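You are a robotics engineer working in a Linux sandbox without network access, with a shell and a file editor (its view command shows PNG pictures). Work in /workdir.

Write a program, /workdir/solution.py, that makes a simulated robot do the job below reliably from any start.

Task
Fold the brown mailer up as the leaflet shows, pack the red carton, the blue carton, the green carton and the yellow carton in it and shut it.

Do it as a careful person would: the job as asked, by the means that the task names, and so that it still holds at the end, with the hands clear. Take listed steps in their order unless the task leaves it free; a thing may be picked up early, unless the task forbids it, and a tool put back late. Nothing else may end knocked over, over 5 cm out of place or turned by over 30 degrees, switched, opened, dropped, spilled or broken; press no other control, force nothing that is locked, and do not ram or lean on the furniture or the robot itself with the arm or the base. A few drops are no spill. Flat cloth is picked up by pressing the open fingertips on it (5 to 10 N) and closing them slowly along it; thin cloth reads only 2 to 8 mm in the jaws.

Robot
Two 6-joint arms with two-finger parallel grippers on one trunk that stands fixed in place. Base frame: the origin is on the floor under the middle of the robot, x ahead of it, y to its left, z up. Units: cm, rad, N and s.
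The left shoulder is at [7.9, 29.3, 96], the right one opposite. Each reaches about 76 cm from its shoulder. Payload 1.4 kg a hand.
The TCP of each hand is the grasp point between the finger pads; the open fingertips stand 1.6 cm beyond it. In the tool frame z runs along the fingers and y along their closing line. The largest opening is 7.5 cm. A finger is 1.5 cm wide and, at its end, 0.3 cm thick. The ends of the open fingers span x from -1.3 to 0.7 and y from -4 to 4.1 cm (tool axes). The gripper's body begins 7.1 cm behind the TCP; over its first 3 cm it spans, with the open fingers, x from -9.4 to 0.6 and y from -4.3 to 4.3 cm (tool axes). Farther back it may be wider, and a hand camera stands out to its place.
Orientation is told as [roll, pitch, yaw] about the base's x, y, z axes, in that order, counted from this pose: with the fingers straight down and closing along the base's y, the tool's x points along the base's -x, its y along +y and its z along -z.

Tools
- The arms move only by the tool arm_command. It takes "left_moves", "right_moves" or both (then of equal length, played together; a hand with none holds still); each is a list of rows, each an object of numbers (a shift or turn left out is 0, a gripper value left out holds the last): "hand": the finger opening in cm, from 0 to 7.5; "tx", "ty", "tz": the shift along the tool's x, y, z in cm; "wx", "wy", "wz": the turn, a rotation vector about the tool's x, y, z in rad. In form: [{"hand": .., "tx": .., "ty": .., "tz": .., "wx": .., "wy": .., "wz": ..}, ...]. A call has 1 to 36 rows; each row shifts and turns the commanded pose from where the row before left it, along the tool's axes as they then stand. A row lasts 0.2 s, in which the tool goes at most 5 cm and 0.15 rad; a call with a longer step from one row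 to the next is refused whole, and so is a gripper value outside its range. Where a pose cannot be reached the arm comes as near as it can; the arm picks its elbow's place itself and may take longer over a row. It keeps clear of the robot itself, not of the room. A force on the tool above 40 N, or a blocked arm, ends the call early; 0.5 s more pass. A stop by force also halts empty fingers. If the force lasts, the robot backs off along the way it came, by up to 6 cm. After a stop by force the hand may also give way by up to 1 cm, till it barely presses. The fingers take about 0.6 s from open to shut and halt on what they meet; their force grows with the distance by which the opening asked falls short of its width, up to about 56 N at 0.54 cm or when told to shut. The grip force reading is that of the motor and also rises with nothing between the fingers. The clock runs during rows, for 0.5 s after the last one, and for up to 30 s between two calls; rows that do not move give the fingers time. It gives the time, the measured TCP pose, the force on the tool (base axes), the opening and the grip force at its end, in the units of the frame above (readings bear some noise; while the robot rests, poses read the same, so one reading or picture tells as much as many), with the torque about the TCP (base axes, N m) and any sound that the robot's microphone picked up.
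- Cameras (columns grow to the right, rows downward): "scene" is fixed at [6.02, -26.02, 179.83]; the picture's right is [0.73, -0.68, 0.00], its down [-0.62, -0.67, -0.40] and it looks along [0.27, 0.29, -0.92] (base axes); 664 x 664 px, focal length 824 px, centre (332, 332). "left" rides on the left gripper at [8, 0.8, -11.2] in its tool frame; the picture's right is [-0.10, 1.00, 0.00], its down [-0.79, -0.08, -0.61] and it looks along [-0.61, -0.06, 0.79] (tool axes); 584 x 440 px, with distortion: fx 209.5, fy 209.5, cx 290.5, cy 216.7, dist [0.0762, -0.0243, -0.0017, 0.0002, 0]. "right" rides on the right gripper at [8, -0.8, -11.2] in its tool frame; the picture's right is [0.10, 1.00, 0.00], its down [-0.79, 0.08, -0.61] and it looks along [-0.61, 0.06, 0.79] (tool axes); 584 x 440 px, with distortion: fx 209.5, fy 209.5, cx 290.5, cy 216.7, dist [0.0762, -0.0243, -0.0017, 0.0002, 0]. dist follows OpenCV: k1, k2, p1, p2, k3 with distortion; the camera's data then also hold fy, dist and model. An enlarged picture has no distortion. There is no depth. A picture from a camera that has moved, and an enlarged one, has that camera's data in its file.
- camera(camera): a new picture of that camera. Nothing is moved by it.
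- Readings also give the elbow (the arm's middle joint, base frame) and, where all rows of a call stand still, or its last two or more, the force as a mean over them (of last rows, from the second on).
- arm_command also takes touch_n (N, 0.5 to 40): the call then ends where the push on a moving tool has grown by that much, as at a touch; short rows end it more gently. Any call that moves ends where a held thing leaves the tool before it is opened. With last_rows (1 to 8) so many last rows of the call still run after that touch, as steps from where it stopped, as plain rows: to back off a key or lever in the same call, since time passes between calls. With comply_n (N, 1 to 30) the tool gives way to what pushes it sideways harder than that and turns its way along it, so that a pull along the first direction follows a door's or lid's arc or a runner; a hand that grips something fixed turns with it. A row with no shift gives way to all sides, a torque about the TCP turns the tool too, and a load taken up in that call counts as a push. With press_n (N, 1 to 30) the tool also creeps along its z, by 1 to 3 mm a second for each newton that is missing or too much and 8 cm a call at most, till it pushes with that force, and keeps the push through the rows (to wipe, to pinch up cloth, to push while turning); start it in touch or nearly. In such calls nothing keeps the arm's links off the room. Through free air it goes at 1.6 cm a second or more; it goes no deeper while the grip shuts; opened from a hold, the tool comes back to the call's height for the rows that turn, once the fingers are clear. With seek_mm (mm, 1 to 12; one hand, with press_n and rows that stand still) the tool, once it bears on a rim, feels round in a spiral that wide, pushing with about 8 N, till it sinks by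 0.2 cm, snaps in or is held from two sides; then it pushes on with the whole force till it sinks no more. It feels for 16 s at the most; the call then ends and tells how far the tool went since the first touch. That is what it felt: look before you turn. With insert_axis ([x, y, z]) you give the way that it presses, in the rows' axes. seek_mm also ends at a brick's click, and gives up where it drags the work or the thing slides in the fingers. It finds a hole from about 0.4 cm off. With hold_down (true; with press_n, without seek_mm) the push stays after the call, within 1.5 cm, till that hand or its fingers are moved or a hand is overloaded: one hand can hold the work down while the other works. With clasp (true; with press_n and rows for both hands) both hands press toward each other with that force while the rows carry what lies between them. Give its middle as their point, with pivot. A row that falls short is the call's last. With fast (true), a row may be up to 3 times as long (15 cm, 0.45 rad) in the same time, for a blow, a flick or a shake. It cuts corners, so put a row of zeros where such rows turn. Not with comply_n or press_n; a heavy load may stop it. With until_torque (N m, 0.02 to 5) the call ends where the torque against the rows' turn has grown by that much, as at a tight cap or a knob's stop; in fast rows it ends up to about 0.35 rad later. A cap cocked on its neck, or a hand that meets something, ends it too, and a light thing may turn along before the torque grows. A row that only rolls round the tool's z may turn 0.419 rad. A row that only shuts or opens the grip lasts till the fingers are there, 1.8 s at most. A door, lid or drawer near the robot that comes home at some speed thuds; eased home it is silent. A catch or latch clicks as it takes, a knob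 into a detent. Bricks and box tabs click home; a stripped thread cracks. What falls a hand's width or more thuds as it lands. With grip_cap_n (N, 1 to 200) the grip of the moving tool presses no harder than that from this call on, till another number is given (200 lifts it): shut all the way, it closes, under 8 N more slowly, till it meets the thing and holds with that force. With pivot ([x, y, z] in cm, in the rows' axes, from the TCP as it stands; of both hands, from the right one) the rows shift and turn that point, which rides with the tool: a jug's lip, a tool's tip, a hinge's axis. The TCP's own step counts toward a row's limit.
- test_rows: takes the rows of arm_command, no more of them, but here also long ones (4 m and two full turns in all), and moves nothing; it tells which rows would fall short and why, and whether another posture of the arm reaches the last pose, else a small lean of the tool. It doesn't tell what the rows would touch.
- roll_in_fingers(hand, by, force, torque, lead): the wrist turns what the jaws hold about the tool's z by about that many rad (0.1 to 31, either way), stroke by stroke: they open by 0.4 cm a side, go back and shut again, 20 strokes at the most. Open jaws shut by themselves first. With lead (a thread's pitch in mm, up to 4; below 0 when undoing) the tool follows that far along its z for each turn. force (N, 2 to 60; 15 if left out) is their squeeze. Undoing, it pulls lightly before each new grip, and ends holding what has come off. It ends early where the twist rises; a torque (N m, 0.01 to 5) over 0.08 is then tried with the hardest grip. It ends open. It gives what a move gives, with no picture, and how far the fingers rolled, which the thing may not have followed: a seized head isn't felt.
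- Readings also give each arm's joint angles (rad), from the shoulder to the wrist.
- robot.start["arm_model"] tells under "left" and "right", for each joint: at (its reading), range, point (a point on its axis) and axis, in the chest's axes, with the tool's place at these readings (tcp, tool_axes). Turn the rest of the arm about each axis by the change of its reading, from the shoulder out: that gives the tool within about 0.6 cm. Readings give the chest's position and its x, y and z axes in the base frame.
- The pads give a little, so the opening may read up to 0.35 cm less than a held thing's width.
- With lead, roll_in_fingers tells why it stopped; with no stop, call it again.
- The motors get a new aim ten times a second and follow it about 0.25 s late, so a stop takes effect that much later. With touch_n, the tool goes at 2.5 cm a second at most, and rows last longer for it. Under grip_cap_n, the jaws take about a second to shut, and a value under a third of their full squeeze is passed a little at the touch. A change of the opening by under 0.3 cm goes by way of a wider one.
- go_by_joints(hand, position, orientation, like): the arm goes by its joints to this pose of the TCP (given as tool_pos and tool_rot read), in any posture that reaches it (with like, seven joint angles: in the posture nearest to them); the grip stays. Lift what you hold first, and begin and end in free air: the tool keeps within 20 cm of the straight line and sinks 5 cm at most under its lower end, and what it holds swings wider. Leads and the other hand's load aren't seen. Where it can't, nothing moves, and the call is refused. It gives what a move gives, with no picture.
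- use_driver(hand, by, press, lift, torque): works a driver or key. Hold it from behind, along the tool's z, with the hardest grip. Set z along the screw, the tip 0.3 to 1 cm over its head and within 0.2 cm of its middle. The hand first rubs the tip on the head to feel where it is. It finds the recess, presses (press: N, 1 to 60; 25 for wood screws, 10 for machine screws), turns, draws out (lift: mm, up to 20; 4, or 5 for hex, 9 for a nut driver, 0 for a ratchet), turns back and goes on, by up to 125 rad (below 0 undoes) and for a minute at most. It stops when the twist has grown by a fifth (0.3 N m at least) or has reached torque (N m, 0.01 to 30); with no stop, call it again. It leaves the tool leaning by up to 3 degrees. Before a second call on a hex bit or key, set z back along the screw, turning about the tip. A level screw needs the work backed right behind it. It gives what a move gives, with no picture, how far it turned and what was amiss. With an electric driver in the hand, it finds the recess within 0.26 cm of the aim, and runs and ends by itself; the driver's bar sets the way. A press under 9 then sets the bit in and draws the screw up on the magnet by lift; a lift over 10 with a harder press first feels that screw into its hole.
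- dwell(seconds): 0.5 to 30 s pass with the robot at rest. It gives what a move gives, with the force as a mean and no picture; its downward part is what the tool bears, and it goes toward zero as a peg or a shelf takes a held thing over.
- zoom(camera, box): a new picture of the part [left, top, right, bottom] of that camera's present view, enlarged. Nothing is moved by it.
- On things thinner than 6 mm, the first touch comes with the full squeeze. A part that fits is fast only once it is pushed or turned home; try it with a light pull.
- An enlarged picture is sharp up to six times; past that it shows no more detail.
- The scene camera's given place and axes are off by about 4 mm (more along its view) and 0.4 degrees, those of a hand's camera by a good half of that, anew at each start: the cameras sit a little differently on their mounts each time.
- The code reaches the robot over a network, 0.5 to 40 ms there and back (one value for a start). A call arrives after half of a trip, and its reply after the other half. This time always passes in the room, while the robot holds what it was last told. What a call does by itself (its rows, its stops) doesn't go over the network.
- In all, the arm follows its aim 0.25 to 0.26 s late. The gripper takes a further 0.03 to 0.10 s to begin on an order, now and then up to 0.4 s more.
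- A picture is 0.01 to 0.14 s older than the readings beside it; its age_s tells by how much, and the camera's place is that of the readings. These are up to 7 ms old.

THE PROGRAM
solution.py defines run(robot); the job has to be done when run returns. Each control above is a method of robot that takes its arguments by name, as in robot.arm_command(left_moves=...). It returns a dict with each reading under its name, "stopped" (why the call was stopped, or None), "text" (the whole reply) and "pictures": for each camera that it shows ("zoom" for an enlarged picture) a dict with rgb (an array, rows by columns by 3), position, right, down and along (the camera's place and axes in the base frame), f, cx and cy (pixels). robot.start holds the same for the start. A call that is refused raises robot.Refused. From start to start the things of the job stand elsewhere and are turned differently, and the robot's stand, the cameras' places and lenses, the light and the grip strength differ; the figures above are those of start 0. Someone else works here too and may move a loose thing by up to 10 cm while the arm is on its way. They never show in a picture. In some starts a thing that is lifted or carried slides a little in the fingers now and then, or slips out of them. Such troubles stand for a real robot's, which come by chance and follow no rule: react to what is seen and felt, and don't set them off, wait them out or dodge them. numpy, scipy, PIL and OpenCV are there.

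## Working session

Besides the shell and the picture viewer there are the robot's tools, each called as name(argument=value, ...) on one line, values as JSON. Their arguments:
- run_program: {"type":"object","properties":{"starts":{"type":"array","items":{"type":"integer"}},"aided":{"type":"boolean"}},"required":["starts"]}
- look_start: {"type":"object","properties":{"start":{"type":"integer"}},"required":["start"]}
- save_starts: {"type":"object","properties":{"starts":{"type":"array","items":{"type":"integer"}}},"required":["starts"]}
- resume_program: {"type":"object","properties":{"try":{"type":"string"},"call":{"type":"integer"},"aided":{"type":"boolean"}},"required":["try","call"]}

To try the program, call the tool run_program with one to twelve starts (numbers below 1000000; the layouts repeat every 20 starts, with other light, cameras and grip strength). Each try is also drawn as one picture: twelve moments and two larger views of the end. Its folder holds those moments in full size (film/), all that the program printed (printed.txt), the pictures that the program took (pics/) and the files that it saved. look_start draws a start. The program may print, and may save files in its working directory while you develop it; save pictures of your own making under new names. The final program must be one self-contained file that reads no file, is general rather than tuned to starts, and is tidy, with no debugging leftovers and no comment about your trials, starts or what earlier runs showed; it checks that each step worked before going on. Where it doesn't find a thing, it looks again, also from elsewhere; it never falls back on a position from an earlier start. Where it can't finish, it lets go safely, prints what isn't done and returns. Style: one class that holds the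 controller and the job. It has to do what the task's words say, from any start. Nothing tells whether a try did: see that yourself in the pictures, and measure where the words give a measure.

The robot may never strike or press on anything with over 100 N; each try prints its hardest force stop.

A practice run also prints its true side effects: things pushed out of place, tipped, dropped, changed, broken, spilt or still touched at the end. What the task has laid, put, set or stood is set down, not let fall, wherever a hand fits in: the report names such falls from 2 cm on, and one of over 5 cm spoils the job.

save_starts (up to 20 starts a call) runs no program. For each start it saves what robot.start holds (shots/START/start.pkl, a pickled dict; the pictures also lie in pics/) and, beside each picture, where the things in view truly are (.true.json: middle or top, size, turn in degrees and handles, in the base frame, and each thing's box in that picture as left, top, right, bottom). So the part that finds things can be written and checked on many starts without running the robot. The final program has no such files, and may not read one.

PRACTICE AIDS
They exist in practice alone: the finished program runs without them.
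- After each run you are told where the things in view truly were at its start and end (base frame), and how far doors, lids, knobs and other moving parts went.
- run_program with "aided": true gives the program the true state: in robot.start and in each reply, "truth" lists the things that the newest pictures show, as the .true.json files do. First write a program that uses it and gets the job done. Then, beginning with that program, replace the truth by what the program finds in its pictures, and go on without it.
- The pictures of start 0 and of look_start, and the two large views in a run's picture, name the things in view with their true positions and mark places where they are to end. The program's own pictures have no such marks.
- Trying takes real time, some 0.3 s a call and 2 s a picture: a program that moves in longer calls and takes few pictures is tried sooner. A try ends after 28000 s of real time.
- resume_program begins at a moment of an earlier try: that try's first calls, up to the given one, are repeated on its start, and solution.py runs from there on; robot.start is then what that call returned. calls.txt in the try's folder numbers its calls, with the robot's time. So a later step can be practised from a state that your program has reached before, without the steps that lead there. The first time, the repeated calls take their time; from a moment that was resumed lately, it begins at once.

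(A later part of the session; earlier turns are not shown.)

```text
truly, parts that move: brown mailer left wall top turns from 90 (shut) to 0 (open) degrees: -0 at the start, -1 to 98.3 on the way, 80.9 at the end; brown mailer left inner wall turns from 90 (shut) to 0 (open) degrees: -0 at the start, -0 to 110.3 on the way, 98.2 at the end; brown mailer left front ear turns from 90 (shut) to 0 (open) degrees: -0 at the start, -33.3 to 146.4 on the way, 89.4 at the end; brown mailer left outer wall turns from 90 (shut) to 0 (open) degrees: -0 at the start, -0.1 to 90.5 on the way, 89.6 at the end; brown mailer right inner wall turns from 90 (shut) to 0 (open) degrees: -0 at the start, -0 to 112.3 on the way, 98 at the end; brown mailer right back ear turns from 90 (shut) to 0 (open) degrees: 0 at the start, -21 to 140.8 on the way, 89.5 at the end; brown mailer right wall top turns from 90 (shut) to 0 (open) degrees: -0 at the start, -0 to 98.6 on the way, 81.1 at the end; brown mailer right outer wall turns from 90 (shut) to 0 (open) degrees: -0 at the start, -0 to 90.5 on the way, 89.5 at the end

start 28: the program ran to its end; ended at 1075 s after 713 calls; force stops 1, the hardest at 40 N; side effects: none; picture: runs/077_start28/film.png
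truly, at the start (base frame, cm): brown mailer middle [29.9, 7.9, 74.1], turned -100.0 degrees; red carton middle [50.1, 27.5, 75.0], turned -148.0 degrees; brown mailer inside top [30.3, 7.9, 74.3], turned -100.0 degrees; blue carton middle [42.4, -10.4, 75.0], turned 145.0 degrees; green carton middle [59.4, 37.2, 75.0], turned -179.0 degrees; yellow carton middle [53.3, -9.3, 75.0], turned -28.0 degrees; brown mailer left inner wall middle [32.8, 25.4, 74.1], turned to -0.0 degrees (shut 90.0, open 0.0); brown mailer left wall top middle [32.3, 22.4, 74.1], turned to -0.0 degrees (shut 90.0, open 0.0); brown mailer left front ear middle [24.0, 19.8, 74.1], turned to -0.0 degrees (shut 90.0, open 0.0); brown mailer left outer wall middle [31.8, 19.4, 74.1], turned to -0.0 degrees (shut 90.0, open 0.0); brown mailer right inner wall middle [26.9, -9.5, 74.1], turned to -0.0 degrees (shut 90.0, open 0.0)
truly, at the end (base frame, cm): brown mailer middle [36.9, 4.4, 74.1], turned -89.0 degrees; red carton middle [39.9, 7.6, 75.3], turned 91.0 degrees; brown mailer inside top [37.3, 4.4, 74.3], turned -89.0 degrees; blue carton middle [39.9, 1.0, 75.3], turned 92.0 degrees; green carton middle [36.4, 7.5, 75.3], turned 92.0 degrees; yellow carton middle [35.5, 0.9, 75.3], turned 88.0 degrees; brown mailer right wall top middle [37.1, -4.1, 79.7], turned to 80.7 degrees (shut 90.0, open 0.0); brown mailer left wall top middle [36.7, 12.9, 79.7], turned to 81.3 degrees (shut 90.0, open 0.0); brown mailer right outer wall middle [37.1, -4.5, 76.9], turned to 89.6 degrees (shut 90.0, open 0.0); brown mailer left outer wall middle [36.7, 13.2, 76.9], turned to 89.5 degrees (shut 90.0, open 0.0); brown mailer right front ear middle [34.0, -4.2, 76.9], turned to 89.4 degrees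 (shut 90.0, open 0.0); brown mailer right inner wall middle [37.1, -3.7, 77.1], turned to 98.4 degrees (shut 90.0, open 0.0); brown mailer right back ear middle [39.9, -4.1, 76.7], turned to 89.5 degrees (shut 90.0, open 0.0); brown mailer left inner wall middle [36.7, 12.5, 77.1], turned to 97.9 degrees (shut 90.0, open 0.0); brown mailer left back ear middle [39.6, 13.0, 76.7], turned to 89.5 degrees (shut 90.0, open 0.0); brown mailer right lid wing middle [37.1, -3.1, 77.4], turned to 96.0 degrees (shut 90.0, open 0.0)
truly, parts that move: brown mailer left inner wall turns from 90 (shut) to 0 (open) degrees: -0 at the start, -0 to 106.7 on the way, 97.9 at the end; brown mailer left wall top turns from 90 (shut) to 0 (open) degrees: -0 at the start, -0 to 99.1 on the way, 81.3 at the end; brown mailer left front ear turns from 90 (shut) to 0 (open) degrees: -0 at the start, -31.2 to 148.1 on the way, 89.4 at the end; brown mailer left outer wall turns from 90 (shut) to 0 (open) degrees: -0 at the start, -0 to 90.5 on the way, 89.5 at the end; brown mailer right inner wall turns from 90 (shut) to 0 (open) degrees: -0 at the start, -0 to 111.1 on the way, 98.4 at the end; brown mailer left back ear turns from 90 (shut) to 0 (open) degrees: 0 at the start, -26.1 to 141.3 on the way, 89.5 at the end; brown mailer front wall turns from 90 (shut) to 0 (open) degrees: 0 at the start, 0 to 149.5 on the way, 85.5 at the end; brown mailer left lid wing turns from 90 (shut) to 0 (open) degrees: 0 at the start, 0 to 165.6 on the way, 94.7 at the end

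start 30: the program ran to its end; ended at 905 s after 612 calls; force stops 0; side effects: none; picture: runs/077_start30/film.png
truly, at the start (base frame, cm): brown mailer middle [41.6, 9.3, 74.1], turned -115.0 degrees; red carton middle [54.9, 30.6, 75.0], turned 147.0 degrees; brown mailer inside top [41.9, 9.1, 74.3], turned -115.0 degrees; blue carton middle [47.2, -12.3, 75.0], turned 166.0 degrees; green carton middle [58.8, 19.8, 75.0], turned -65.0 degrees; yellow carton middle [61.2, -12.1, 75.0], turned -148.0 degrees; brown mailer left front ear middle [39.0, 22.3, 74.1], turned to -0.0 degrees (shut 90.0, open 0.0); brown mailer right inner wall middle [34.2, -6.8, 74.1], turned to -0.0 degrees (shut 90.0, open 0.0); brown mailer left inner wall middle [48.9, 25.4, 74.1], turned to -0.0 degrees (shut 90.0, open 0.0); brown mailer left wall top middle [47.7, 22.6, 74.1], turned to -0.0 degrees (shut 90.0, open 0.0)
truly, at the end (base frame, cm): brown mailer middle [37.2, 2.3, 74.1], turned -88.0 degrees; red carton middle [40.3, 6.0, 75.3], turned 93.0 degrees; brown mailer inside top [37.6, 2.3, 74.3], turned -88.0 degrees; blue carton middle [40.2, -1.1, 75.3], turned -84.0 degrees; green carton middle [35.4, 6.4, 75.3], turned -86.0 degrees; yellow carton middle [35.6, -1.4, 75.3], turned -87.0 degrees; brown mailer left wall top middle [36.8, 10.8, 79.7], turned to 82.2 degrees (shut 90.0, open 0.0); brown mailer right wall top middle [37.5, -6.2, 79.7], turned to 80.9 degrees (shut 90.0, open 0.0); brown mailer left outer wall middle [36.8, 11.2, 76.9], turned to 89.5 degrees (shut 90.0, open 0.0); brown mailer right outer wall middle [37.5, -6.5, 76.9], turned to 89.6 degrees (shut 90.0, open 0.0); brown mailer right front ear middle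 [34.4, -6.3, 76.9], turned to 89.4 degrees (shut 90.0, open 0.0); brown mailer left inner wall middle [36.8, 10.5, 77.1], turned to 97.0 degrees (shut 90.0, open 0.0); brown mailer left back ear middle [39.7, 10.9, 76.7], turned to 89.5 degrees (shut 90.0, open 0.0); brown mailer left front ear middle [33.7, 10.7, 76.9], turned to 89.4 degrees (shut 90.0, open 0.0); brown mailer right inner wall middle [37.5, -5.8, 77.1], turned to 98.2 degrees (shut 90.0, open 0.0); brown mailer left lid wing middle [36.9, 9.9, 77.5], turned to 92.7 degrees (shut 90.0, open 0.0)
truly, parts that move: brown mailer left front ear turns from 90 (shut) to 0 (open) degrees: -0 at the start, -73.2 to 141.8 on the way, 89.4 at the end; brown mailer right inner wall turns from 90 (shut) to 0 (open) degrees: -0 at the start, -0 to 110.6 on the way, 98.2 at the end; brown mailer left inner wall turns from 90 (shut) to 0 (open) degrees: -0 at the start, -0 to 107.9 on the way, 97 at the end; brown mailer left wall top turns from 90 (shut) to 0 (open) degrees: -0 at the start, -0 to 99.5 on the way, 82.2 at the end; brown mailer left outer wall turns from 90 (shut) to 0 (open) degrees: -0 at the start, -0 to 90.5 on the way, 89.5 at the end; brown mailer front wall turns from 90 (shut) to 0 (open) degrees: 0 at the start, 0 to 161.4 on the way, 85.4 at the end; brown mailer left back ear turns from 90 (shut) to 0 (open) degrees: 0 at the start, -26.6 to 149.1 on the way, 89.5 at the end; brown mailer back wall turns from 90 (shut) to 0 (open) degrees: -0 at the start, -0.1 to 154.9 on the way, 91.4 at the end

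start 31: the program ran to its end; ended at 993 s after 763 calls; force stops 0; side effects: none; picture: runs/077_start31/film.png
truly, at the start (base frame, cm): brown mailer middle [43.8, 0.8, 74.1], turned -76.0 degrees; red carton middle [52.0, 22.7, 75.0], turned -72.0 degrees; brown mailer inside top [44.1, 0.9, 74.3], turned -76.0 degrees; blue carton middle [36.7, -21.5, 75.0], turned -22.0 degrees; green carton middle [61.3, 21.0, 75.0], turned -130.0 degrees; yellow carton middle [59.0, -12.7, 75.0], turned -166.0 degrees; brown mailer left inner wall middle [39.5, 18.0, 74.1], turned to -0.0 degrees (shut 90.0, open 0.0); brown mailer left wall top middle [40.2, 15.1, 74.1], turned to -0.0 degrees (shut 90.0, open 0.0); brown mailer right front ear middle [38.8, -11.5, 74.1], turned to -0.0 degrees (shut 90.0, open 0.0); brown mailer left outer wall middle [41.0, 12.1, 74.1], turned to -0.0 degrees (shut 90.0, open 0.0); brown mailer left front ear middle [33.6, 9.3, 74.1], turned to -0.0 degrees (shut 90.0, open 0.0); brown mailer right wall top middle [47.3, -13.5, 74.1], turned to -0.0 degrees (shut 90.0, open 0.0); brown mailer right inner wall middle [48.0, -16.4, 74.1], turned to -0.0 degrees (shut 90.0, open 0.0); brown mailer right outer wall middle [46.5, -10.5, 74.1], turned to -0.0 degrees (shut 90.0, open 0.0); brown mailer left back ear middle [48.7, 13.1, 74.1], turned to 0.0 degrees (shut 90.0, open 0.0); brown mailer front wall middle [36.1, -1.1, 74.1], turned to 0.0 degrees (shut 90.0, open 0.0)
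truly, at the end (base frame, cm): brown mailer middle [38.4, 3.2, 74.1], turned -89.0 degrees; red carton middle [41.7, 6.9, 75.3], turned -89.0 degrees; brown mailer inside top [38.8, 3.2, 74.3], turned -89.0 degrees; blue carton middle [41.8, -0.1, 75.3], turned 91.0 degrees; green carton middle [37.2, 6.3, 75.3], turned 89.0 degrees; yellow carton middle [37.3, -0.3, 75.3], turned -90.0 degrees; brown mailer right wall top middle [38.5, -5.4, 79.7], turned to 80.6 degrees (shut 90.0, open 0.0); brown mailer left wall top middle [38.3, 11.7, 79.7], turned to 80.4 degrees (shut 90.0, open 0.0); brown mailer right outer wall middle [38.6, -5.7, 76.9], turned to 89.6 degrees (shut 90.0, open 0.0); brown mailer left outer wall middle [38.3, 12.0, 76.9], turned to 89.6 degrees (shut 90.0, open 0.0); brown mailer right front ear middle [35.5, -5.4, 76.9], turned to 89.4 degrees (shut 90.0, open 0.0); brown mailer right inner wall middle [38.5, -5.0, 77.1], turned to 98.6 degrees (shut 90.0, open 0.0); brown mailer left inner wall middle [38.3, 11.3, 77.1], turned to 98.7 degrees (shut 90.0, open 0.0); brown mailer left back ear middle [41.2, 11.7, 76.7], turned to 89.5 degrees (shut 90.0, open 0.0); brown mailer left front ear middle [35.3, 11.6, 76.9], turned to 89.4 degrees (shut 90.0, open 0.0); brown mailer right back ear middle [41.4, -5.3, 76.7], turned to 89.5 degrees (shut 90.0, open 0.0)
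truly, parts that move: brown mailer left inner wall turns from 90 (shut) to 0 (open) degrees: -0 at the start, -0 to 111 on the way, 98.7 at the end; brown mailer left wall top turns from 90 (shut) to 0 (open) degrees: -0 at the start, -0 to 98.9 on the way, 80.4 at the end; brown mailer right front ear turns from 90 (shut) to 0 (open) degrees: -0 at the start, -58.8 to 145.1 on the way, 89.4 at the end; brown mailer left outer wall turns from 90 (shut) to 0 (open) degrees: -0 at the start, -0.2 to 90.5 on the way, 89.6 at the end; brown mailer left front ear turns from 90 (shut) to 0 (open) degrees: -0 at the start, -58.8 to 144.8 on the way, 89.4 at the end; brown mailer right wall top turns from 90 (shut) to 0 (open) degrees: -0 at the start, -1 to 98.9 on the way, 80.6 at the end; brown mailer right inner wall turns from 90 (shut) to 0 (open) degrees: -0 at the start, -0 to 110.3 on the way, 98.6 at the end; brown mailer right outer wall turns from 90 (shut) to 0 (open) degrees: -0 at the start, -0.1 to 90.5 on the way, 89.6 at the end

start 34: the program ran to its end; ended at 915 s after 605 calls; force stops 0; side effects: none; picture: runs/077_start34/film.png
truly, at the start (base frame, cm): brown mailer middle [33.5, 0.3, 74.1], turned -83.0 degrees; red carton middle [50.5, 20.3, 75.0], turned -134.0 degrees; brown mailer inside top [33.9, 0.3, 74.3], turned -83.0 degrees; blue carton middle [49.8, -21.6, 75.0], turned 89.0 degrees; green carton middle [58.0, 20.4, 75.0], turned 83.0 degrees; yellow carton middle [55.6, -16.1, 75.0], turned -110.0 degrees; brown mailer right inner wall middle [35.6, -17.3, 74.1], turned to -0.0 degrees (shut 90.0, open 0.0); brown mailer right wall top middle [35.3, -14.3, 74.1], turned to -0.0 degrees (shut 90.0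, open 0.0); brown mailer right outer wall middle [34.9, -11.3, 74.1], turned to -0.0 degrees (shut 90.0, open 0.0); brown mailer right back ear middle [42.5, -9.4, 74.1], turned to 0.0 degrees (shut 90.0, open 0.0); brown mailer right front ear middle [27.1, -11.3, 74.1], turned to -0.0 degrees (shut 90.0, open 0.0); brown mailer right lid wing middle [50.3, -7.4, 74.1], turned to 0.0 degrees (shut 90.0, open 0.0); brown mailer front wall middle [25.7, -0.7, 74.1], turned to 0.0 degrees (shut 90.0, open 0.0); brown mailer back wall middle [41.3, 1.2, 74.1], turned to -0.0 degrees (shut 90.0, open 0.0); brown mailer lid middle [49.0, 2.2, 74.1], turned to -0.0 degrees (shut 90.0, open 0.0); brown mailer tuck flap middle [56.3, 3.1, 74.1], turned to -0.0 degrees (shut 90.0, open 0.0)
truly, at the end (base frame, cm): brown mailer middle [35.7, 0.3, 74.1], turned -89.0 degrees; red carton middle [38.9, 3.9, 75.3], turned 91.0 degrees; brown mailer inside top [36.1, 0.3, 74.3], turned -89.0 degrees; blue carton middle [39.0, -3.2, 75.3], turned 91.0 degrees; yellow carton middle [34.4, -3.1, 75.3], turned -88.0 degrees; brown mailer left wall top middle [35.5, 8.8, 79.7], turned to 80.6 degrees (shut 90.0, open 0.0); brown mailer right wall top middle [35.9, -8.2, 79.7], turned to 82.0 degrees (shut 90.0, open 0.0); brown mailer left outer wall middle [35.5, 9.1, 76.9], turned to 89.6 degrees (shut 90.0, open 0.0); brown mailer right outer wall middle [35.9, -8.6, 76.9], turned to 89.5 degrees (shut 90.0, open 0.0); brown mailer right front ear middle [32.8, -8.3, 76.9], turned to 89.4 degrees (shut 90.0, open 0.0); brown mailer left inner wall middle [35.6, 8.4, 77.1], turned to 98.5 degrees (shut 90.0, open 0.0); brown mailer right inner wall middle [35.9, -7.9, 77.1],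 turned to 97.2 degrees (shut 90.0, open 0.0); brown mailer left back ear middle [38.4, 8.8, 76.7], turned to 89.5 degrees (shut 90.0, open 0.0); brown mailer left lid wing middle [35.5, 7.9, 77.7], turned to 93.6 degrees (shut 90.0, open 0.0); brown mailer left front ear middle [32.5, 8.7, 76.9], turned to 89.4 degrees (shut 90.0, open 0.0); brown mailer right lid wing middle [35.8, -7.3, 77.7], turned to 93.8 degrees (shut 90.0, open 0.0)
truly, parts that move: brown mailer right inner wall turns from 90 (shut) to 0 (open) degrees: -0 at the start, -0 to 110.4 on the way, 97.2 at the end; brown mailer right wall top turns from 90 (shut) to 0 (open) degrees: -0 at the start, -0.9 to 98.5 on the way, 82 at the end; brown mailer right outer wall turns from 90 (shut) to 0 (open) degrees: -0 at the start, -0.2 to 90.5 on the way, 89.5 at the end; brown mailer right back ear turns from 90 (shut) to 0 (open) degrees: 0 at the start, -40.5 to 141.2 on the way, 89.5 at the end; brown mailer right front ear turns from 90 (shut) to 0 (open) degrees: -0 at the start, -29.5 to 146.7 on the way, 89.4 at the end; brown mailer right lid wing turns from 90 (shut) to 0 (open) degrees: 0 at the start, 0 to 163.7 on the way, 93.8 at the end; brown mailer front wall turns from 90 (shut) to 0 (open) degrees: 0 at the start, 0 to 149 on the way, 86.7 at the end; brown mailer back wall turns from 90 (shut) to 0 (open) degrees: -0 at the start, -0 to 151.2 on the way, 91.4 at the end

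start 35: the program ran to its end; ended at 949 s after 640 calls; force stops 0; side effects: none; picture: runs/077_start35/film.png
truly, at the start (base frame, cm): brown mailer middle [32.4, 8.0, 74.1], turned -105.0 degrees; red carton middle [56.8, 20.3, 75.0], turned 4.0 degrees; brown mailer inside top [32.8, 7.9, 74.3], turned -105.0 degrees; blue carton middle [61.2, -17.2, 75.0], turned -6.0 degrees; green carton middle [50.7, 29.9, 75.0], turned -166.0 degrees; yellow carton middle [58.9, -8.9, 75.0], turned 172.0 degrees; brown mailer left inner wall middle [36.8, 25.1, 74.1], turned to -0.0 degrees (shut 90.0, open 0.0); brown mailer right inner wall middle [28.0, -9.1, 74.1], turned to -0.0 degrees (shut 90.0, open 0.0); brown mailer left front ear middle [27.6, 20.3, 74.1], turned to -0.0 degrees (shut 90.0, open 0.0); brown mailer left wall top middle [36.1, 22.2, 74.1], turned to -0.0 degrees (shut 90.0, open 0.0); brown mailer right wall top middle [28.7, -6.2, 74.1], turned to -0.0 degrees (shut 90.0, open 0.0); brown mailer left outer wall middle [35.3, 19.2, 74.1], turned to -0.0 degrees (shut 90.0, open 0.0); brown mailer right back ear middle [37.2, -4.3, 74.1], turned to 0.0 degrees (shut 90.0, open 0.0); brown mailer right outer wall middle [29.5, -3.2, 74.1], turned to -0.0 degrees (shut 90.0, open 0.0)
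truly, at the end (base frame, cm): brown mailer middle [36.3, 1.6, 74.1], turned -89.0 degrees; brown mailer inside top [36.7, 1.6, 74.3], turned -89.0 degrees; blue carton middle [34.8, -1.9, 75.3], turned 92.0 degrees; green carton middle [39.3, 5.3, 75.3], turned 87.0 degrees; yellow carton middle [39.6, -1.9, 75.3], turned -88.0 degrees; brown mailer right wall top middle [36.5, -6.9, 79.7], turned to 80.8 degrees (shut 90.0, open 0.0); brown mailer left wall top middle [36.1, 10.1, 79.7], turned to 80.5 degrees (shut 90.0, open 0.0); brown mailer right outer wall middle [36.5, -7.2, 76.9], turned to 89.6 degrees (shut 90.0, open 0.0); brown mailer left outer wall middle [36.1, 10.5, 76.9], turned to 89.6 degrees (shut 90.0, open 0.0); brown mailer right front ear middle [33.4, -6.9, 76.9], turned to 89.4 degrees (shut 90.0, open 0.0); brown mailer right inner wall middle [36.4, -6.5, 77.1], turned to 98.4 degrees (shut 90.0, open 0.0); brown mailer left inner wall middle [36.1, 9.8, 77.1], turned to 98.6 degrees (shut 90.0, open 0.0); brown mailer right lid wing middle [36.5, -6.0, 77.4], turned to 91.7 degrees (shut 90.0, open 0.0); brown mailer right back ear middle [39.3, -6.8, 76.7], turned to 89.5 degrees (shut 90.0, open 0.0); brown mailer left back ear middle [39.0, 10.2, 76.7], turned to 89.5 degrees (shut 90.0, open 0.0); brown mailer left front ear middle [33.1, 10.1, 76.9], turned to 89.4 degrees (shut 90.0, open 0.0)
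truly, parts that move: brown mailer left inner wall turns from 90 (shut) to 0 (open) degrees: -0 at the start, -0 to 110.1 on the way, 98.6 at the end; brown mailer right inner wall turns from 90 (shut) to 0 (open) degrees: -0 at the start, -0 to 112.4 on the way, 98.4 at the end; brown mailer left front ear turns from 90 (shut) to 0 (open) degrees: -0 at the start, -38.2 to 143.5 on the way, 89.4 at the end; brown mailer left wall top turns from 90 (shut) to 0 (open) degrees: -0 at the start, -0 to 98.5 on the way, 80.5 at the end; brown mailer right wall top turns from 90 (shut) to 0 (open) degrees: -0 at the start, -1 to 98.8 on the way, 80.8 at the end; brown mailer left outer wall turns from 90 (shut) to 0 (open) degrees: -0 at the start, -0 to 90.5 on the way, 89.6 at the end; brown mailer right back ear turns from 90 (shut) to 0 (open) degrees: 0 at the start, -55 to 144.5 on the way, 89.5 at the end; brown mailer right outer wall turns from 90 (shut) to 0 (open) degrees: -0 at the start, -0.7 to 90.5 on the way, 89.6 at the end

start 37: the program ran to its end; ended at 1052 s after 691 calls; force stops 1, the hardest at 40 N; side effects: none; picture: runs/077_start37/film.png
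truly, at the start (base frame, cm): brown mailer middle [29.7, -1.6, 74.1], turned -83.0 degrees; red carton middle [42.4, 15.7, 75.0], turned -168.0 degrees; brown mailer inside top [30.1, -1.5, 74.3], turned -83.0 degrees; blue carton middle [40.7, -24.1, 75.0], turned 19.0 degrees; green carton middle [53.9, 13.6, 75.0], turned -17.0 degrees; yellow carton middle [47.2, -31.0, 75.0], turned 0.0 degrees; brown mailer left outer wall middle [28.2, 9.9, 74.1], turned to -0.0 degrees (shut 90.0, open 0.0); brown mailer left back ear middle [36.0, 10.1, 74.1], turned to 0.0 degrees (shut 90.0, open 0.0); brown mailer right inner wall middle [32.0, -19.1, 74.1], turned to -0.0 degrees (shut 90.0, open 0.0); brown mailer right wall top middle [31.6, -16.1, 74.1], turned to -0.0 degrees (shut 90.0, open 0.0); brown mailer left wall top middle [27.8, 13.0, 74.1], turned to -0.0 degrees (shut 90.0, open 0.0); brown mailer right outer wall middle [31.2, -13.1, 74.1], turned to -0.0 degrees (shut 90.0, open 0.0); brown mailer left inner wall middle [27.4, 16.0, 74.1], turned to -0.0 degrees (shut 90.0, open 0.0); brown mailer right back ear middle [38.8, -11.2, 74.1], turned to 0.0 degrees (shut 90.0, open 0.0); brown mailer left front ear middle [20.6, 8.0, 74.1], turned to -0.0 degrees (shut 90.0, open 0.0); brown mailer left lid wing middle [44.0, 10.1, 74.1], turned to 0.0 degrees (shut 90.0, open 0.0)
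truly, at the end (base frame, cm): brown mailer middle [37.5, 1.5, 74.1], turned -88.0 degrees; red carton middle [35.9, 4.6, 75.3], turned -88.0 degrees; brown mailer inside top [37.9, 1.5, 74.3], turned -88.0 degrees; blue carton middle [40.8, -1.8, 75.3], turned 94.0 degrees; yellow carton middle [36.2, -2.4, 75.3], turned 93.0 degrees; brown mailer right wall top middle [37.8, -7.0, 79.7], turned to 80.6 degrees (shut 90.0, open 0.0); brown mailer left wall top middle [37.2, 10.0, 79.7], turned to 80.9 degrees (shut 90.0, open 0.0); brown mailer right outer wall middle [37.9, -7.3, 76.9], turned to 89.6 degrees (shut 90.0, open 0.0); brown mailer right front ear middle [34.7, -7.1, 76.9], turned to 89.4 degrees (shut 90.0, open 0.0); brown mailer right inner wall middle [37.8, -6.6, 77.1], turned to 98.5 degrees (shut 90.0, open 0.0); brown mailer left outer wall middle [37.2, 10.4, 76.9], turned to 89.6 degrees (shut 90.0, open 0.0); brown mailer right lid wing middle [37.9, -6.1, 77.4], turned to 93.2 degrees (shut 90.0, open 0.0); brown mailer right back ear middle [40.7, -6.9, 76.7], turned to 89.5 degrees (shut 90.0, open 0.0); brown mailer left inner wall middle [37.2, 9.7, 77.1], turned to 98.2 degrees (shut 90.0, open 0.0); brown mailer left back ear middle [40.1, 10.1, 76.7], turned to 89.5 degrees (shut 90.0, open 0.0); brown mailer left front ear middle [34.1, 9.9, 76.9], turned to 89.4 degrees (shut 90.0, open 0.0)
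truly, parts that move: brown mailer left outer wall turns from 90 (shut) to 0 (open) degrees: -0 at the start, -0.4 to 90.5 on the way, 89.6 at the end; brown mailer left back ear turns from 90 (shut) to 0 (open) degrees: 0 at the start, -44.3 to 143 on the way, 89.5 at the end; brown mailer right inner wall turns from 90 (shut) to 0 (open) degrees: -0 at the start, -0 to 111.3 on the way, 98.5 at the end; brown mailer right wall top turns from 90 (shut) to 0 (open) degrees: -0 at the start, -0 to 98.6 on the way, 80.6 at the end; brown mailer left wall top turns from 90 (shut) to 0 (open) degrees: -0 at the start, -0.6 to 98.8 on the way, 80.9 at the end; brown mailer right outer wall turns from 90 (shut) to 0 (open) degrees: -0 at the start, -0 to 90.5 on the way, 89.6 at the end; brown mailer left inner wall turns from 90 (shut) to 0 (open) degrees: -0 at the start, -0.1 to 111 on the way, 98.2 at the end; brown mailer right back ear turns from 90 (shut) to 0 (open) degrees: 0 at the start, -20.3 to 145.6 on the way, 89.5 at the end
```

```bash
cd /workdir && cp -r src src_v077 && python3 dev/sum.py 077 | cut -c1-900
```

```text
## 21 |1@79 |2@80 Lbe18 B29 Lbe33 B90 |3@132 F49 F90 |4@182 Lbe77 Lfe80 Rbe80 Rfe84 |5@269 Ro47 Ro90 Lo48 Lo90 |6@354 |7@464 T64(+4) Lw94 Rw96(+4?) |8@541 Lid29 T67(+4?) Lid96(+8) T90 Lid93 T90 |9@600 {The mailer is folded, packed and shut.} END box 36.9,2.3,2.0/0 Lid=91 T=88 Lw=94 Rw=92
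## 23 |1@74 |2@76 Rbe12 B29 Rbe32 B91 |3@127 F49 F89 |4@177 Lbe81 Lfe80 Rbe78 Rfe84 |5@264 Ro47 Ro90 Lo47 Lo90 |6@350 |7@434 T68 Lw92 Rw94 |8@512 Lid29 T72 Lid100(+12) T90 <GUARD 560 Lid 88>100(88)> Lid93 T90 |9@576 {The mailer is folded, packed and shut.} END box 35.0,7.6,5.0/0 Lid=91 T=89 Lw=92 Rw=92
## 24 |1@76 |2@92 Rbe11 B29 Rbe30 B88 |3@143 F49 F89 |4@193 Lbe81 Lfe81 Rbe80 Rfe84 |5@280 Ro48 Ro90 Lo47 Lo90 |6@380 |7@475 T66(+4) Lw96 Rw100(+5?) |8@553 Lid30 T67 Lid92 T89 Lid93 T87 |9@619 {The mailer is folded, packed and shut.} END box 36.7,0.2,3.0/0 Lid=91 T=88 Lw=94 Rw=95
## 25 |1@78 |2@93 Lbe16 B29 Lbe29 B90 |3@145 F48 F89 |4@195 Lbe82 Lfe80 Rbe83 Rfe84 |5@282 Ro48 Ro90 Lo47 Lo90 |6@368 |7@467 T66(+4) Lw96 Rw92 |8@545 Lid31 T70 Lid91 T87 Lid93 T83(-5?) |9@617 {The mailer is folded, packed and shut.} END box 37.2,0.8,2.0/0 Lid=91 T=88 Lw=94 Rw=92
## 26 |1@76 |2@105 Rbe10 Rbe25 B15 Rbe31 B18 Rbe32 B26 Rbe33 B20 <GUARD 206 Rbe -25>-16(35)> <GUARD 208 Rbe -16>-0(35)> B20 <GUARD 223 Rbe -25>-16(35)> <GUARD 225 Rbe -16>-1(35)> B90 |3@241 F50 F90 |4@291 Lbe81 Lfe80 Rbe79 Rfe80 |5@378 Ro48 Ro90 Lo47 Lo90 |6@463 |7@547 T68(+6) Lw96 Rw93 |8@624 Lid31 T71 Lid95(+6) T90 Lid93 T93(+5?) |9@689 {The mailer is folded, packed and shut.} END box 36.3,0.7,3.0/0 Lid=91 T=88 Lw=94 Rw=93
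## 27 |1@76 |2@92 Lbe16 B29 Lbe32 B89 |3@143 F49 F90 |4@193 Lbe79 Lfe80 Rbe79 Rfe80 |5@280 Ro47 Ro90 Lo47 Lo90 |6@364 |7@470 T65(+4) Lw97 Rw92 |8@547 Lid28 T71(+4?) Lid96(+6) T90 Lid96(+5?) T90 |9@606 {The mailer is folded, packed and shut.} END box 37.0,-1.3,1.0/0 Lid=91 T=88 Lw=94 Rw=92
## 28 |1@76 |2@78 Rbe10 B9 Rbe31 {lifting back wall: (left hand): force on tool passed its limit at 40 N } B7 Rbe35 <GUARD 138 pose> B19 Rbe35 B23 Rbe36 B90 |3@186 F48 F89 |4@236 Lbe80 Lfe84 Rbe80 Rfe84 |5@323 Ro48 Ro90 Lo47 Lo90 |6@416 {moving yellow carton: yellow carton is not where it was} {moving green carton: green carton is not where it was} {"} |7@576 T66 Lw97 Rw99 |8@654 Lid31 T71 Lid96(+5) T92(+4) Lid96(+5?) T92(+4?) |9@713 {The mailer is folded, packed and shut.} END box 36.9,4.4,1.0/0 Lid=91 T=88 Lw=95 Rw=96
## 30 <CAL left 14 0.18,0.09,0.14,0.15,0.36,0.14> |1@74 {moving blue carton: blue carton is not where it was} |2@94 Rbe8 Rbe25 B28 Rbe30 B90 |3@155 F48 F96 |4@207 Lbe83 Lfe81 Rbe82 Rfe80 |5@294 Ro48 Ro90 Lo47 Lo90 |6@377 {moving green carton: green carton is not where it was} |7@467 T67 Lw97(+4?) Rw92 |8@545 Lid31 T72 Lid96(+7) T90 Lid96(+5?) T90 |9@612 {The mailer is folded, packed and shut.} END box 37.2,2.3,2.0/0 Lid=91 T=88 Lw=93 Rw=94
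## 31 |1@79 |2@80 Lbe15 B29 Lbe33 B89 |3@132 F48 F94 |4@183 Lbe80 Lfe80 Rbe80 Rfe80 |5@270 Ro47 Ro90 Lo47 Lo90 |6@359 {moving green carton: green carton is not where it was} {"} {"} {"} {"} {"} {"} {"} {"} {"} {"} |7@614 T74(+5) Lw97 Rw99(+4?) |8@692 <GUARD 703 T 100>100(128)> Lid30 T72 Lid92 T88 Lid93 T82(-6?) |9@763 {The mailer is folded, packed and shut.} END box 38.4,3.2,1.0/0 Lid=91 T=88 Lw=95 Rw=94
## 34 |1@74 |2@76 Lbe16 B28 Lbe29 B89 |3@127 F49 F90 |4@177 Lbe80 Lfe84 Rbe79 Rfe84 |5@264 Ro48 Ro90 Lo47 Lo90 |6@350 |7@460 T71(+5) Lw96 Rw92 |8@538 Lid30 T71 Lid97(+12) T90 Lid97(+8?) T90 |9@605 {The mailer is folded, packed and shut.} END box 35.7,0.3,1.0/0 Lid=88 T=91 Lw=94 Rw=94
## 35 |1@82 |2@83 Rbe8 Rbe24 B11 Rbe32 B27 Rbe32 B90 |3@166 F49 F90 |4@216 Lbe84 Lfe80 Rbe83 Rfe81 |5@303 Ro47 Ro90 Lo47 Lo90 |6@396 |7@500 T71(+5) Lw96 Rw94 |8@578 Lid30 T73 Lid96(+6) T88 Lid95 T90 |9@640 {The mailer is folded, packed and shut.} END box 36.3,1.6,1.0/0 Lid=91 T=88 Lw=94 Rw=92
## 37 |1@76 |2@94 Lbe15 {lifting back wall: (right hand): force on tool passed its limit at 40 N } Lbe23 B10 Lbe32 B28 Lbe34 B88 |3@182 F48 F89 |4@232 Lbe80 Lfe80 Rbe83 Rfe83 |5@319 Ro47 Ro52 Rt40(-14?) Ri76(+12) Ro90 Lo48 Lo90 |6@453 |7@558 T63 Lw93 Rw96 |8@632 Lid29 T67(+4?) Lid92(+4) T87(-4) Lid94 T90 |9@691 {The mailer is folded, packed and shut.} END box 37.5,1.5,2.0/0 Lid=91 T=88 Lw=93 Rw=93
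```

```bash
cd /workdir && for n in 28 37; do echo "## $n"; grep -B7 -A3 '!! stopped.*40 N' runs/077_start$n/log.txt | cut -c1-150; done; echo "## 26"; awk '/folding the back/{f=1} f' runs/077_start26/log.txt | grep -v -E "crease|withdraw" | head -32 | cut -c1-150; echo "## 34"; tail -32 runs/077_start34/log.txt | grep -v "approach" | cut -c1-150
```

```text
## 28
  look 107 32.5,5.3,-5.8 [B=9] [Rbe=31] | err 0.0,-0.0,-0.8 Rbe-2
110 143 withdraw l @-2.4,23.9,14.0 e-0.1,-0.1,0.0 F-3,-1,2 w7.48  box 32.5,5.3,-5.0/0
111 145 approach l @3.5,5.0,3.8 e-0.4,0.2,-0.1 F0,1,2 w0.03  box 32.5,5.3,-5.0/0
112 148 press_down l @3.5,5.0,0.3 e-0.3,0.1,-0.1 F-1,1,29 w0.03  box 32.5,5.3,-5.0/0
113 149 lift_back l @3.5,5.0,0.3 e-0.1,0.1,0.1 F2,-1,24 w0.03  box 32.5,5.3,-5.0/0
114 150 approach r @7.0,13.1,6.0 e-0.5,0.1,0.4 F-3,1,0 w4.00  box 32.5,5.3,-5.0/0
115 152 lift_back r @7.0,12.1,1.3 e-1.1,-0.1,0.8 F-2,2,8 w3.96  box 32.5,5.3,-5.0/0
  !! stopped in row 11 (left hand): the force on the tool passed its limit at 40 N ; the commanded pose is now the measured one
116 154 lift_back r @6.7,9.3,1.8 e0.0,0.0,0.0 F-3,1,-0 w0.19  box 32.4,5.7,-9.0/0 B=3 Rbe=62
lifting the back wall: stopped in row 11 (left hand): the force on the tool passed its limit at 40 N (the readings are from after the stop); the comma
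117 156 withdraw r @6.8,8.8,2.0 e0.1,0.2,-0.1 F0,0,1 w1.02  box 32.5,5.7,-8.0/0 B=8 Rbe=59
## 37
102 128 pry_ear l @7.3,14.5,3.7 e-0.0,-0.1,-0.1 F2,-1,-2 w0.00  box 29.7,-1.6,7.0/0 Lbe=17
103 128 withdraw l @7.3,14.3,6.0 e0.1,-0.0,-0.1 F-1,-0,-2 w0.00  box 29.7,-1.6,7.0/0
104 130 withdraw l @4.2,23.7,14.0 e0.4,0.1,-0.2 F0,1,-2 w7.52  box 29.7,-1.6,7.0/0
  look 105 29.7,-1.6,6.9 [B=-0] [Lbe=15] | err -0.0,0.0,-0.1
107 132 lift_back r @6.6,5.1,0.3 e-0.1,0.0,0.1 F3,-1,21 w0.00  box 29.7,-1.6,7.0/0
108 134 approach l @7.0,13.1,6.0 e-0.1,0.0,-0.0 F-3,1,1 w4.04  box 29.7,-1.6,7.0/0
109 135 lift_back l @7.0,12.1,1.3 e-0.3,0.2,-0.1 F-1,1,2 w4.04  box 29.7,-1.6,7.0/0
  !! stopped in row 9 (right hand): the force on the tool passed its limit at 40 N ; the commanded pose is now the measured one
110 137 lift_back l @6.6,9.9,1.3 e0.0,0.0,0.0 F2,-2,-2 w1.97  box 29.6,-1.9,9.0/0 Lbe=41
lifting the back wall: stopped in row 9 (right hand): the force on the tool passed its limit at 40 N (the readings are from after the stop); the comma
111 138 withdraw l @7.2,8.0,2.2 e0.2,0.5,-0.2 F-3,2,1 w2.99  box 29.7,-1.9,7.0/0 Lbe=50
## 26
-- folding the back
189 253 approach r @-0.0,16.8,3.8 e-0.6,0.5,0.2 F0,0,1 w0.02  box 31.7,0.3,1.0/0
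190 256 press_down r @-0.0,16.8,0.3 e-0.1,0.5,0.1 F-1,-0,28 w0.02  box 31.7,0.2,1.0/0 B=25
  look 191 31.7,0.3,0.6 | err -0.0,0.1,-0.4
193 259 approach l @22.5,13.0,3.3 e-0.6,0.1,0.0 F-4,-1,1 w0.00  box 31.7,0.2,1.0/0
194 260 fold_back l @22.5,5.8,3.3 e-0.2,-0.1,0.1 F-3,0,2 w0.00  box 31.7,0.2,1.0/0
195 264 fold_back l @7.1,5.8,17.1 e0.1,0.1,-0.3 F3,-0,-0 w0.00  box 31.7,0.2,1.0/0 B=21
196 266 fold_back l @5.9,-2.0,11.2 e0.1,-0.0,0.0 F-4,1,-0 w0.00  box 31.7,0.2,1.0/0
197 269 fold_back l @2.3,-3.0,3.6 e-0.9,0.5,0.0 F-4,3,0 w0.00  box 31.7,0.2,1.0/0
203 282 fold_back l @7.3,0.0,10.0 e-0.2,0.2,-0.1 F4,-3,-1 w0.00  box 31.7,0.2,1.0/0
  look 206 31.7,0.3,0.6 [B=20] | err -0.0,0.1,-0.4 Rbe-51
  GUARD 206  Rbe -25>-16(35)
  look 208 31.7,0.3,0.7 | err -0.0,0.1,-0.3 Rbe-36
  GUARD 208  Rbe -16>-0(35)
210 289 approach l @22.6,13.0,2.1 e-0.5,0.1,0.1 F-1,-0,2 w0.04  box 31.7,0.2,1.0/0
211 290 fold_back l @22.6,5.8,2.1 e-0.2,0.1,0.0 F-4,1,2 w0.04  box 31.7,0.2,1.0/0
212 294 fold_back l @7.1,5.8,17.1 e0.1,0.1,-0.1 F3,1,-0 w0.04  box 31.7,0.2,1.0/0
213 296 fold_back l @5.9,-2.0,11.2 e-0.1,0.1,0.1 F-3,3,1 w0.04  box 31.7,0.2,1.0/0
214 299 fold_back l @2.3,-3.0,3.6 e-0.9,0.5,0.1 F-3,1,1 w0.04  box 31.7,0.2,1.0/0
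220 312 fold_back l @7.3,-0.0,10.0 e-0.2,0.2,-0.1 F4,-3,-1 w0.04  box 31.7,0.2,1.0/0
  look 223 31.7,0.3,0.7 [B=20] | err 0.0,0.1,-0.3 Rbe-51
  GUARD 223  Rbe -25>-16(35)
  look 225 31.7,0.3,0.7 | err 0.0,0.1,-0.3 Rbe-36
  GUARD 225  Rbe -16>-1(35)
227 319 approach l @22.6,13.0,2.2 e-0.7,0.1,0.1 F-3,-1,2 w0.00  box 31.7,0.2,1.0/0
228 320 fold_back l @22.6,5.8,2.2 e-0.1,-0.1,0.1 F-3,2,2 w0.00  box 31.7,0.2,1.0/0
229 324 fold_back l @7.1,5.8,17.1 e0.5,0.3,-0.2 F4,1,-1 w0.00  box 31.7,0.2,1.0/4 Lid=8 Rfe=3 Ro=3
230 326 fold_back l @5.9,-2.0,11.2 e0.5,-0.1,0.1 F-3,2,0 w0.00  box 31.7,0.2,1.0/0 B=84 Lid=6 Ro=-0
231 330 fold_back l @2.3,-3.0,3.6 e-1.1,0.1,0.7 F-1,2,10 w0.00  box 31.7,0.3,1.0/0 B=139 Rbe=-4
237 342 fold_back l @7.3,-0.0,10.0 e-0.2,0.2,-0.1 F4,-2,-0 w0.00  box 31.7,0.3,1.0/0 B=90 Rbe=-15
  look 240 31.7,0.3,0.7 [B=90] | err -0.0,-0.0,-0.3
== MARK 3 call 241 t 345.7 box 31.7,0.3,1.0/0 B=90 Lbe=-25 Rbe=-15
## 34
570 865 tuck_in l @-2.1,-1.5,9.8 e0.2,-0.1,-0.0 F2,-3,0 w5.25  box 36.1,0.3,1.0/0
571 867 tuck_in l @-1.8,-1.5,9.6 e-0.1,-0.0,-0.2 F1,-3,1 w4.75  box 36.0,0.3,1.0/0 T=110
572 868 tuck_in l @-1.8,-1.5,9.6 e-0.1,-0.1,-0.1 F-3,4,1 w4.74  box 36.0,0.3,1.0/0
573 869 tuck_in l @-1.7,-1.5,9.4 e0.1,-0.0,-0.0 F1,-1,2 w4.22  box 36.1,0.3,1.0/0 T=120
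574 869 tuck_in l @-1.9,-1.5,9.0 e0.2,-0.0,0.0 F1,-0,3 w4.30  box 36.1,0.3,1.0/0 Lid=50
575 870 tuck_in l @-1.9,-1.5,9.0 e0.1,-0.1,-0.0 F-0,1,2 w4.30  box 36.1,0.3,1.0/0
  !! stopped in row 2 (left hand): the held thing left the tool; the commanded pose is now the measured one
577 872 tuck_in l @-2.2,-1.5,8.3 e0.6,-0.1,0.3 F3,-3,2 w3.58  box 35.9,0.2,1.0/0 Lid=53 T=131
578 874 tuck_in l @-2.2,-1.5,8.3 e0.6,-0.2,0.3 F-2,3,2 w3.70  box 35.9,0.2,1.0/0
579 874 tuck_in l @-2.2,-1.5,8.3 e0.5,-0.3,0.4 F1,-3,4 w3.65  box 35.9,0.2,1.0/0
580 876 tuck_in l @-2.5,-1.5,7.6 e0.3,-0.1,0.1 F1,-4,2 w4.09  box 35.9,0.2,1.0/0 Lid=62 T=124
581 877 tuck_in l @-2.5,-1.5,7.6 e0.4,-0.2,0.2 F1,-0,1 w3.65  box 35.8,0.2,1.0/0 T=131
582 878 tuck_in l @-2.5,-1.5,7.6 e0.4,-0.1,0.2 F-0,1,2 w3.65  box 35.6,0.3,1.0/0
583 880 tuck_in l @-3.3,-1.5,7.3 e0.6,-0.1,0.2 F-1,2,4 w4.70  box 35.7,0.3,1.0/0 Lid=66 T=113
584 885 tuck_in l @-4.2,-1.5,6.8 e0.8,-0.1,-0.1 F-1,1,4 w5.65  box 35.7,0.3,1.0/0 Lid=90 T=90
585 886 withdraw l @-4.2,-1.5,6.8 e0.5,-0.2,-0.0 F-1,2,2 w5.65  box 35.6,0.3,1.0/0
586 888 withdraw l @-2.5,-1.5,16.6 e0.2,-0.1,-0.2 F1,-1,-2 w7.47  box 35.7,0.3,1.0/0 Lid=85
587 892 withdraw l @0.6,24.0,14.0 e-0.2,0.0,-0.1 F1,-1,1 w7.47  box 35.7,0.3,1.0/0
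  look 589 35.7,0.4,0.9 [Lid=97] [T=90] | err 0.0,0.1,-0.1 Lid+12
591 895 withdraw r @8.6,0.0,2.2 e0.2,0.0,0.2 F-5,-0,1 w0.01  box 35.7,0.3,1.0/0
592 898 withdraw r @-0.4,24.0,14.0 e0.0,-0.3,0.1 F3,1,-1 w7.48  box 35.7,0.3,1.0/0
  look 594 35.7,0.3,1.0 | err 0.0,0.0,-0.0
598 903 press_lid l @-1.8,-1.5,9.6 e-0.1,0.2,0.2 F-1,0,0 w0.00  box 35.7,0.3,1.0/0
599 910 press_lid l @-2.8,-1.5,5.9 e0.2,0.4,-0.3 F-1,3,8 w0.00  box 35.7,0.3,1.0/0 Lid=91 T=88
600 911 withdraw l @-2.8,-1.5,5.9 e0.2,0.3,-0.2 F-3,3,1 w0.00  box 35.7,0.3,1.0/0
601 913 withdraw l @-2.0,-1.5,14.0 e0.2,0.2,-0.1 F-2,1,-2 w0.00  box 35.7,0.3,1.0/0 Lid=88 T=91
602 915 withdraw l @0.4,24.0,14.0 e0.1,0.1,-0.3 F-4,-0,-0 w7.49  box 35.7,0.3,1.0/0
  look 603 35.7,0.3,1.0 [Lid=97] [T=90] | err -0.0,-0.0,-0.0 Lid+8?
== MARK 9 call 605 t 915.2 box 35.7,0.3,1.0/0 F=87 B=91 Lid=88 T=91 Lfe=89 Lbe=90 Lo=90 Lt=81 Li=98 Lw=94 Rfe=89 Rbe=90 Ro=90 Rt=82 Ri=97 Rw=94
The mailer is folded, packed and shut.
END box 35.7,0.3,1.0/0 F=87 B=91 Lid=88 T=91 Lfe=89 Lbe=90 Lo=90 Lt=81 Li=98 Lw=94 Rfe=89 Rbe=90 Ro=90 Rt=82 Ri=97 Rw=94
```

```bash
cd /workdir && for n in 31 28 30; do echo "## $n"; grep -E "see .*green|cartons|moving" runs/077_start$n/log.txt | awk '/moving the green/{c++} {a[NR]=$0; if(/moving the green/ && c<=3){for(i=NR-4;i<=NR;i++)print a[i]}}' | cut -c1-150; done; echo "## 37"; awk '/locking the right/{f=1} f' runs/077_start37/log.txt | grep -v withdraw | head -24 | cut -c1-150;  grep -B12 'locking the right' runs/077_start37/log.txt | grep -E "look|MARK"; grep "MARK 5" runs/077_start37/log.txt
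```

```text
## 31
  cartons red 12.4,19.5/109 blue -3.5,-21.9/158 green 21.4,18.1/50 yellow 22.3,-14.0/27
  cartons red 12.4,19.5/109 blue 2.4,-3.4/90 green 21.4,18.1/50 yellow 22.3,-14.0/27
  cartons red 2.2,3.6/90 blue 2.2,-3.3/90 green 21.2,18.2/50 yellow 22.2,-13.9/27
  see left 0.08 green 2.0,0.6,2.7 
moving the green carton: the green carton is not where it was
  see scene 0.26 green 0.2,0.0,1.1 
  see left 0.01 green -0.0,-0.0,-0.4 
  cartons red 2.1,3.6/90 blue 2.3,-3.3/90 green 21.4,18.0/50 yellow 22.2,-13.9/27
  see left 0.19 green 2.7,0.9,4.4 
moving the green carton: the green carton is not where it was
  see scene 0.26 green 0.2,-0.0,3.3 
  see left 0.02 green -0.0,-0.0,-0.4 
  cartons red 2.1,3.6/90 blue 2.3,-3.3/91 green 21.4,18.0/50 yellow 22.2,-13.9/27
  see left 0.20 green 2.7,0.7,4.0 
moving the green carton: the green carton is not where it was
## 28
  cartons red 2.1,3.5/90 blue 2.6,-3.5/91 green 21.0,33.6/3 yellow 15.2,-6.5/161
  cartons red 2.1,3.5/90 blue 2.6,-3.4/91 green 21.0,33.6/3 yellow -2.9,-16.2/11
  cartons red 2.3,3.6/91 blue 2.8,-3.3/92 green 20.7,34.0/3 yellow -1.3,-3.1/91
  see left 0.63 green 0.8,-0.3,88.6 
moving the green carton: the green carton is not where it was
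moving the green carton: the green carton is not where it was
  see scene 0.03 green 0.1,-0.3,-0.2 
  cartons red 2.2,3.6/90 blue 3.2,-3.3/92 green 20.7,34.0/3 yellow -1.3,-3.1/90
  see left 0.63 green 0.5,-0.4,-88.6 
moving the green carton: the green carton is not where it was
## 30
  cartons red 17.7,28.3/146 blue 2.6,-3.6/90 green 24.5,15.5/108 yellow 23.9,-14.2/32
  cartons red 2.8,3.4/90 blue 2.5,-3.6/90 green 24.3,15.5/108 yellow 23.9,-14.1/32
  cartons red 3.0,3.5/91 blue 2.9,-3.5/92 green 24.3,16.2/109 yellow -1.2,-3.5/91
  see left 0.18 green 1.9,-1.4,-2.4 
moving the green carton: the green carton is not where it was
## 37
-- locking the right wall
330 496 approach r @8.0,16.5,11.4 e0.1,0.1,-0.0 F-4,-1,1 w4.91  box 36.8,2.0,1.0/0
331 497 take_lid r @7.2,6.2,7.7 e-0.4,-0.0,0.1 F-0,1,2 w4.91  box 36.8,2.0,1.0/0
332 499 pinch r @7.2,6.2,7.7 e-0.0,-0.1,0.0 F-1,1,4 w0.21  box 36.8,2.0,1.0/0
333 503 square_back r @5.9,6.2,7.9 e0.9,-0.2,0.2 F-3,-0,1 w0.21  box 36.8,2.0,1.0/1 B=78 Lid=-3
334 504 square_back r @5.3,6.2,8.0 e-0.1,-0.2,0.0 F4,-0,-0 w0.21  box 36.8,2.0,1.0/0 B=91 Rbe=87 Ro=45
  look 338 36.8,1.9,0.1 | err -0.0,-0.1,-0.9
340 514 approach r @-2.4,23.0,8.4 e-0.8,0.1,-0.1 F1,0,0 w0.03  box 36.8,2.0,1.0/0
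341 518 roll_wall r @-2.4,8.3,9.8 e0.1,-0.4,0.3 F-2,3,0 w0.03  box 36.8,2.0,1.0/0 Rfe=90 Rbe=90 Ro=90 Rt=8 Ri=7
342 519 roll_wall r @-2.4,7.0,9.5 e0.1,-0.1,0.2 F-3,3,2 w0.03  box 36.8,2.0,1.0/0 Rt=18 Ri=13
343 521 roll_wall r @-2.4,7.9,6.7 e-0.3,-0.0,0.0 F-0,-0,4 w5.60  box 36.8,2.0,1.0/0 Rt=48
344 522 roll_wall r @-2.4,7.0,5.4 e-0.3,0.1,-0.1 F-3,2,3 w5.11  box 36.8,2.0,1.0/0 Rt=73
345 524 roll_wall r @-2.4,6.9,4.1 e-0.1,0.0,-0.1 F-2,2,2 w5.11  box 36.8,2.0,1.0/0 Rt=96 Ri=10
346 525 roll_wall r @-2.4,7.0,3.5 e-0.1,-0.2,0.1 F-2,3,4 w4.45  box 36.8,2.0,1.0/0 Rt=99 Ri=20
347 526 roll_wall r @-2.4,7.3,3.0 e-0.0,-0.2,0.2 F-3,2,4 w3.77  box 36.8,2.0,1.0/0 Ri=33
348 528 roll_wall r @-2.4,7.6,2.5 e-0.0,-0.2,0.2 F0,0,4 w3.35  box 36.8,2.0,1.0/0 Ri=46
349 529 roll_wall r @-2.4,7.9,2.2 e0.1,-0.1,0.1 F-2,0,3 w2.83  box 36.8,2.0,1.0/0 Ri=57
350 531 seat_tab r @-2.4,8.5,2.5 e0.0,-0.7,0.1 F-1,6,-1 w2.03  box 36.8,2.0,1.0/0 Rt=96 Ri=65
351 532 seat_tab r @-2.4,8.5,2.8 e0.1,-0.1,0.0 F4,-3,-7 w0.86  box 36.8,2.0,1.0/0 Rt=69 Ri=111
352 535 seat_tab r @-2.4,8.5,2.8 e0.1,-0.2,0.2 F1,-2,-3 w1.44  box 36.8,2.0,1.0/0 Rt=72 Ri=100
353 537 seat_tab r @-2.4,8.5,2.0 e0.1,-0.2,0.5 F-2,1,14 w1.36  box 36.8,2.0,1.0/0
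354 539 seat_tab r @-2.4,8.5,2.0 e0.1,-0.3,0.2 F-1,-0,18 w1.40  box 36.8,2.0,1.0/0
355 540 seat_tab r @-2.4,8.5,2.0 e0.1,-0.2,0.0 F0,0,19 w1.41  box 36.8,2.0,1.0/0
356 542 seat_tab r @-2.4,8.5,2.0 e-0.0,-0.2,-0.2 F3,-1,18 w1.40  box 36.8,2.0,1.0/0
  look 318 37.3,1.8,0.6 [Rfe=83] | err -0.1,-0.1,-0.4
== MARK 5 call 319 t 470.5 box 37.4,1.9,1.0/0 F=86 B=75 Lid=3 Lfe=80 Lbe=80 Rfe=82 Rbe=82
  look 328 36.6,1.9,0.3 [Ro=47] | err -0.2,-0.1,-0.7
== MARK 5 call 319 t 470.5 box 37.4,1.9,1.0/0 F=86 B=75 Lid=3 Lfe=80 Lbe=80 Rfe=82 Rbe=82
```

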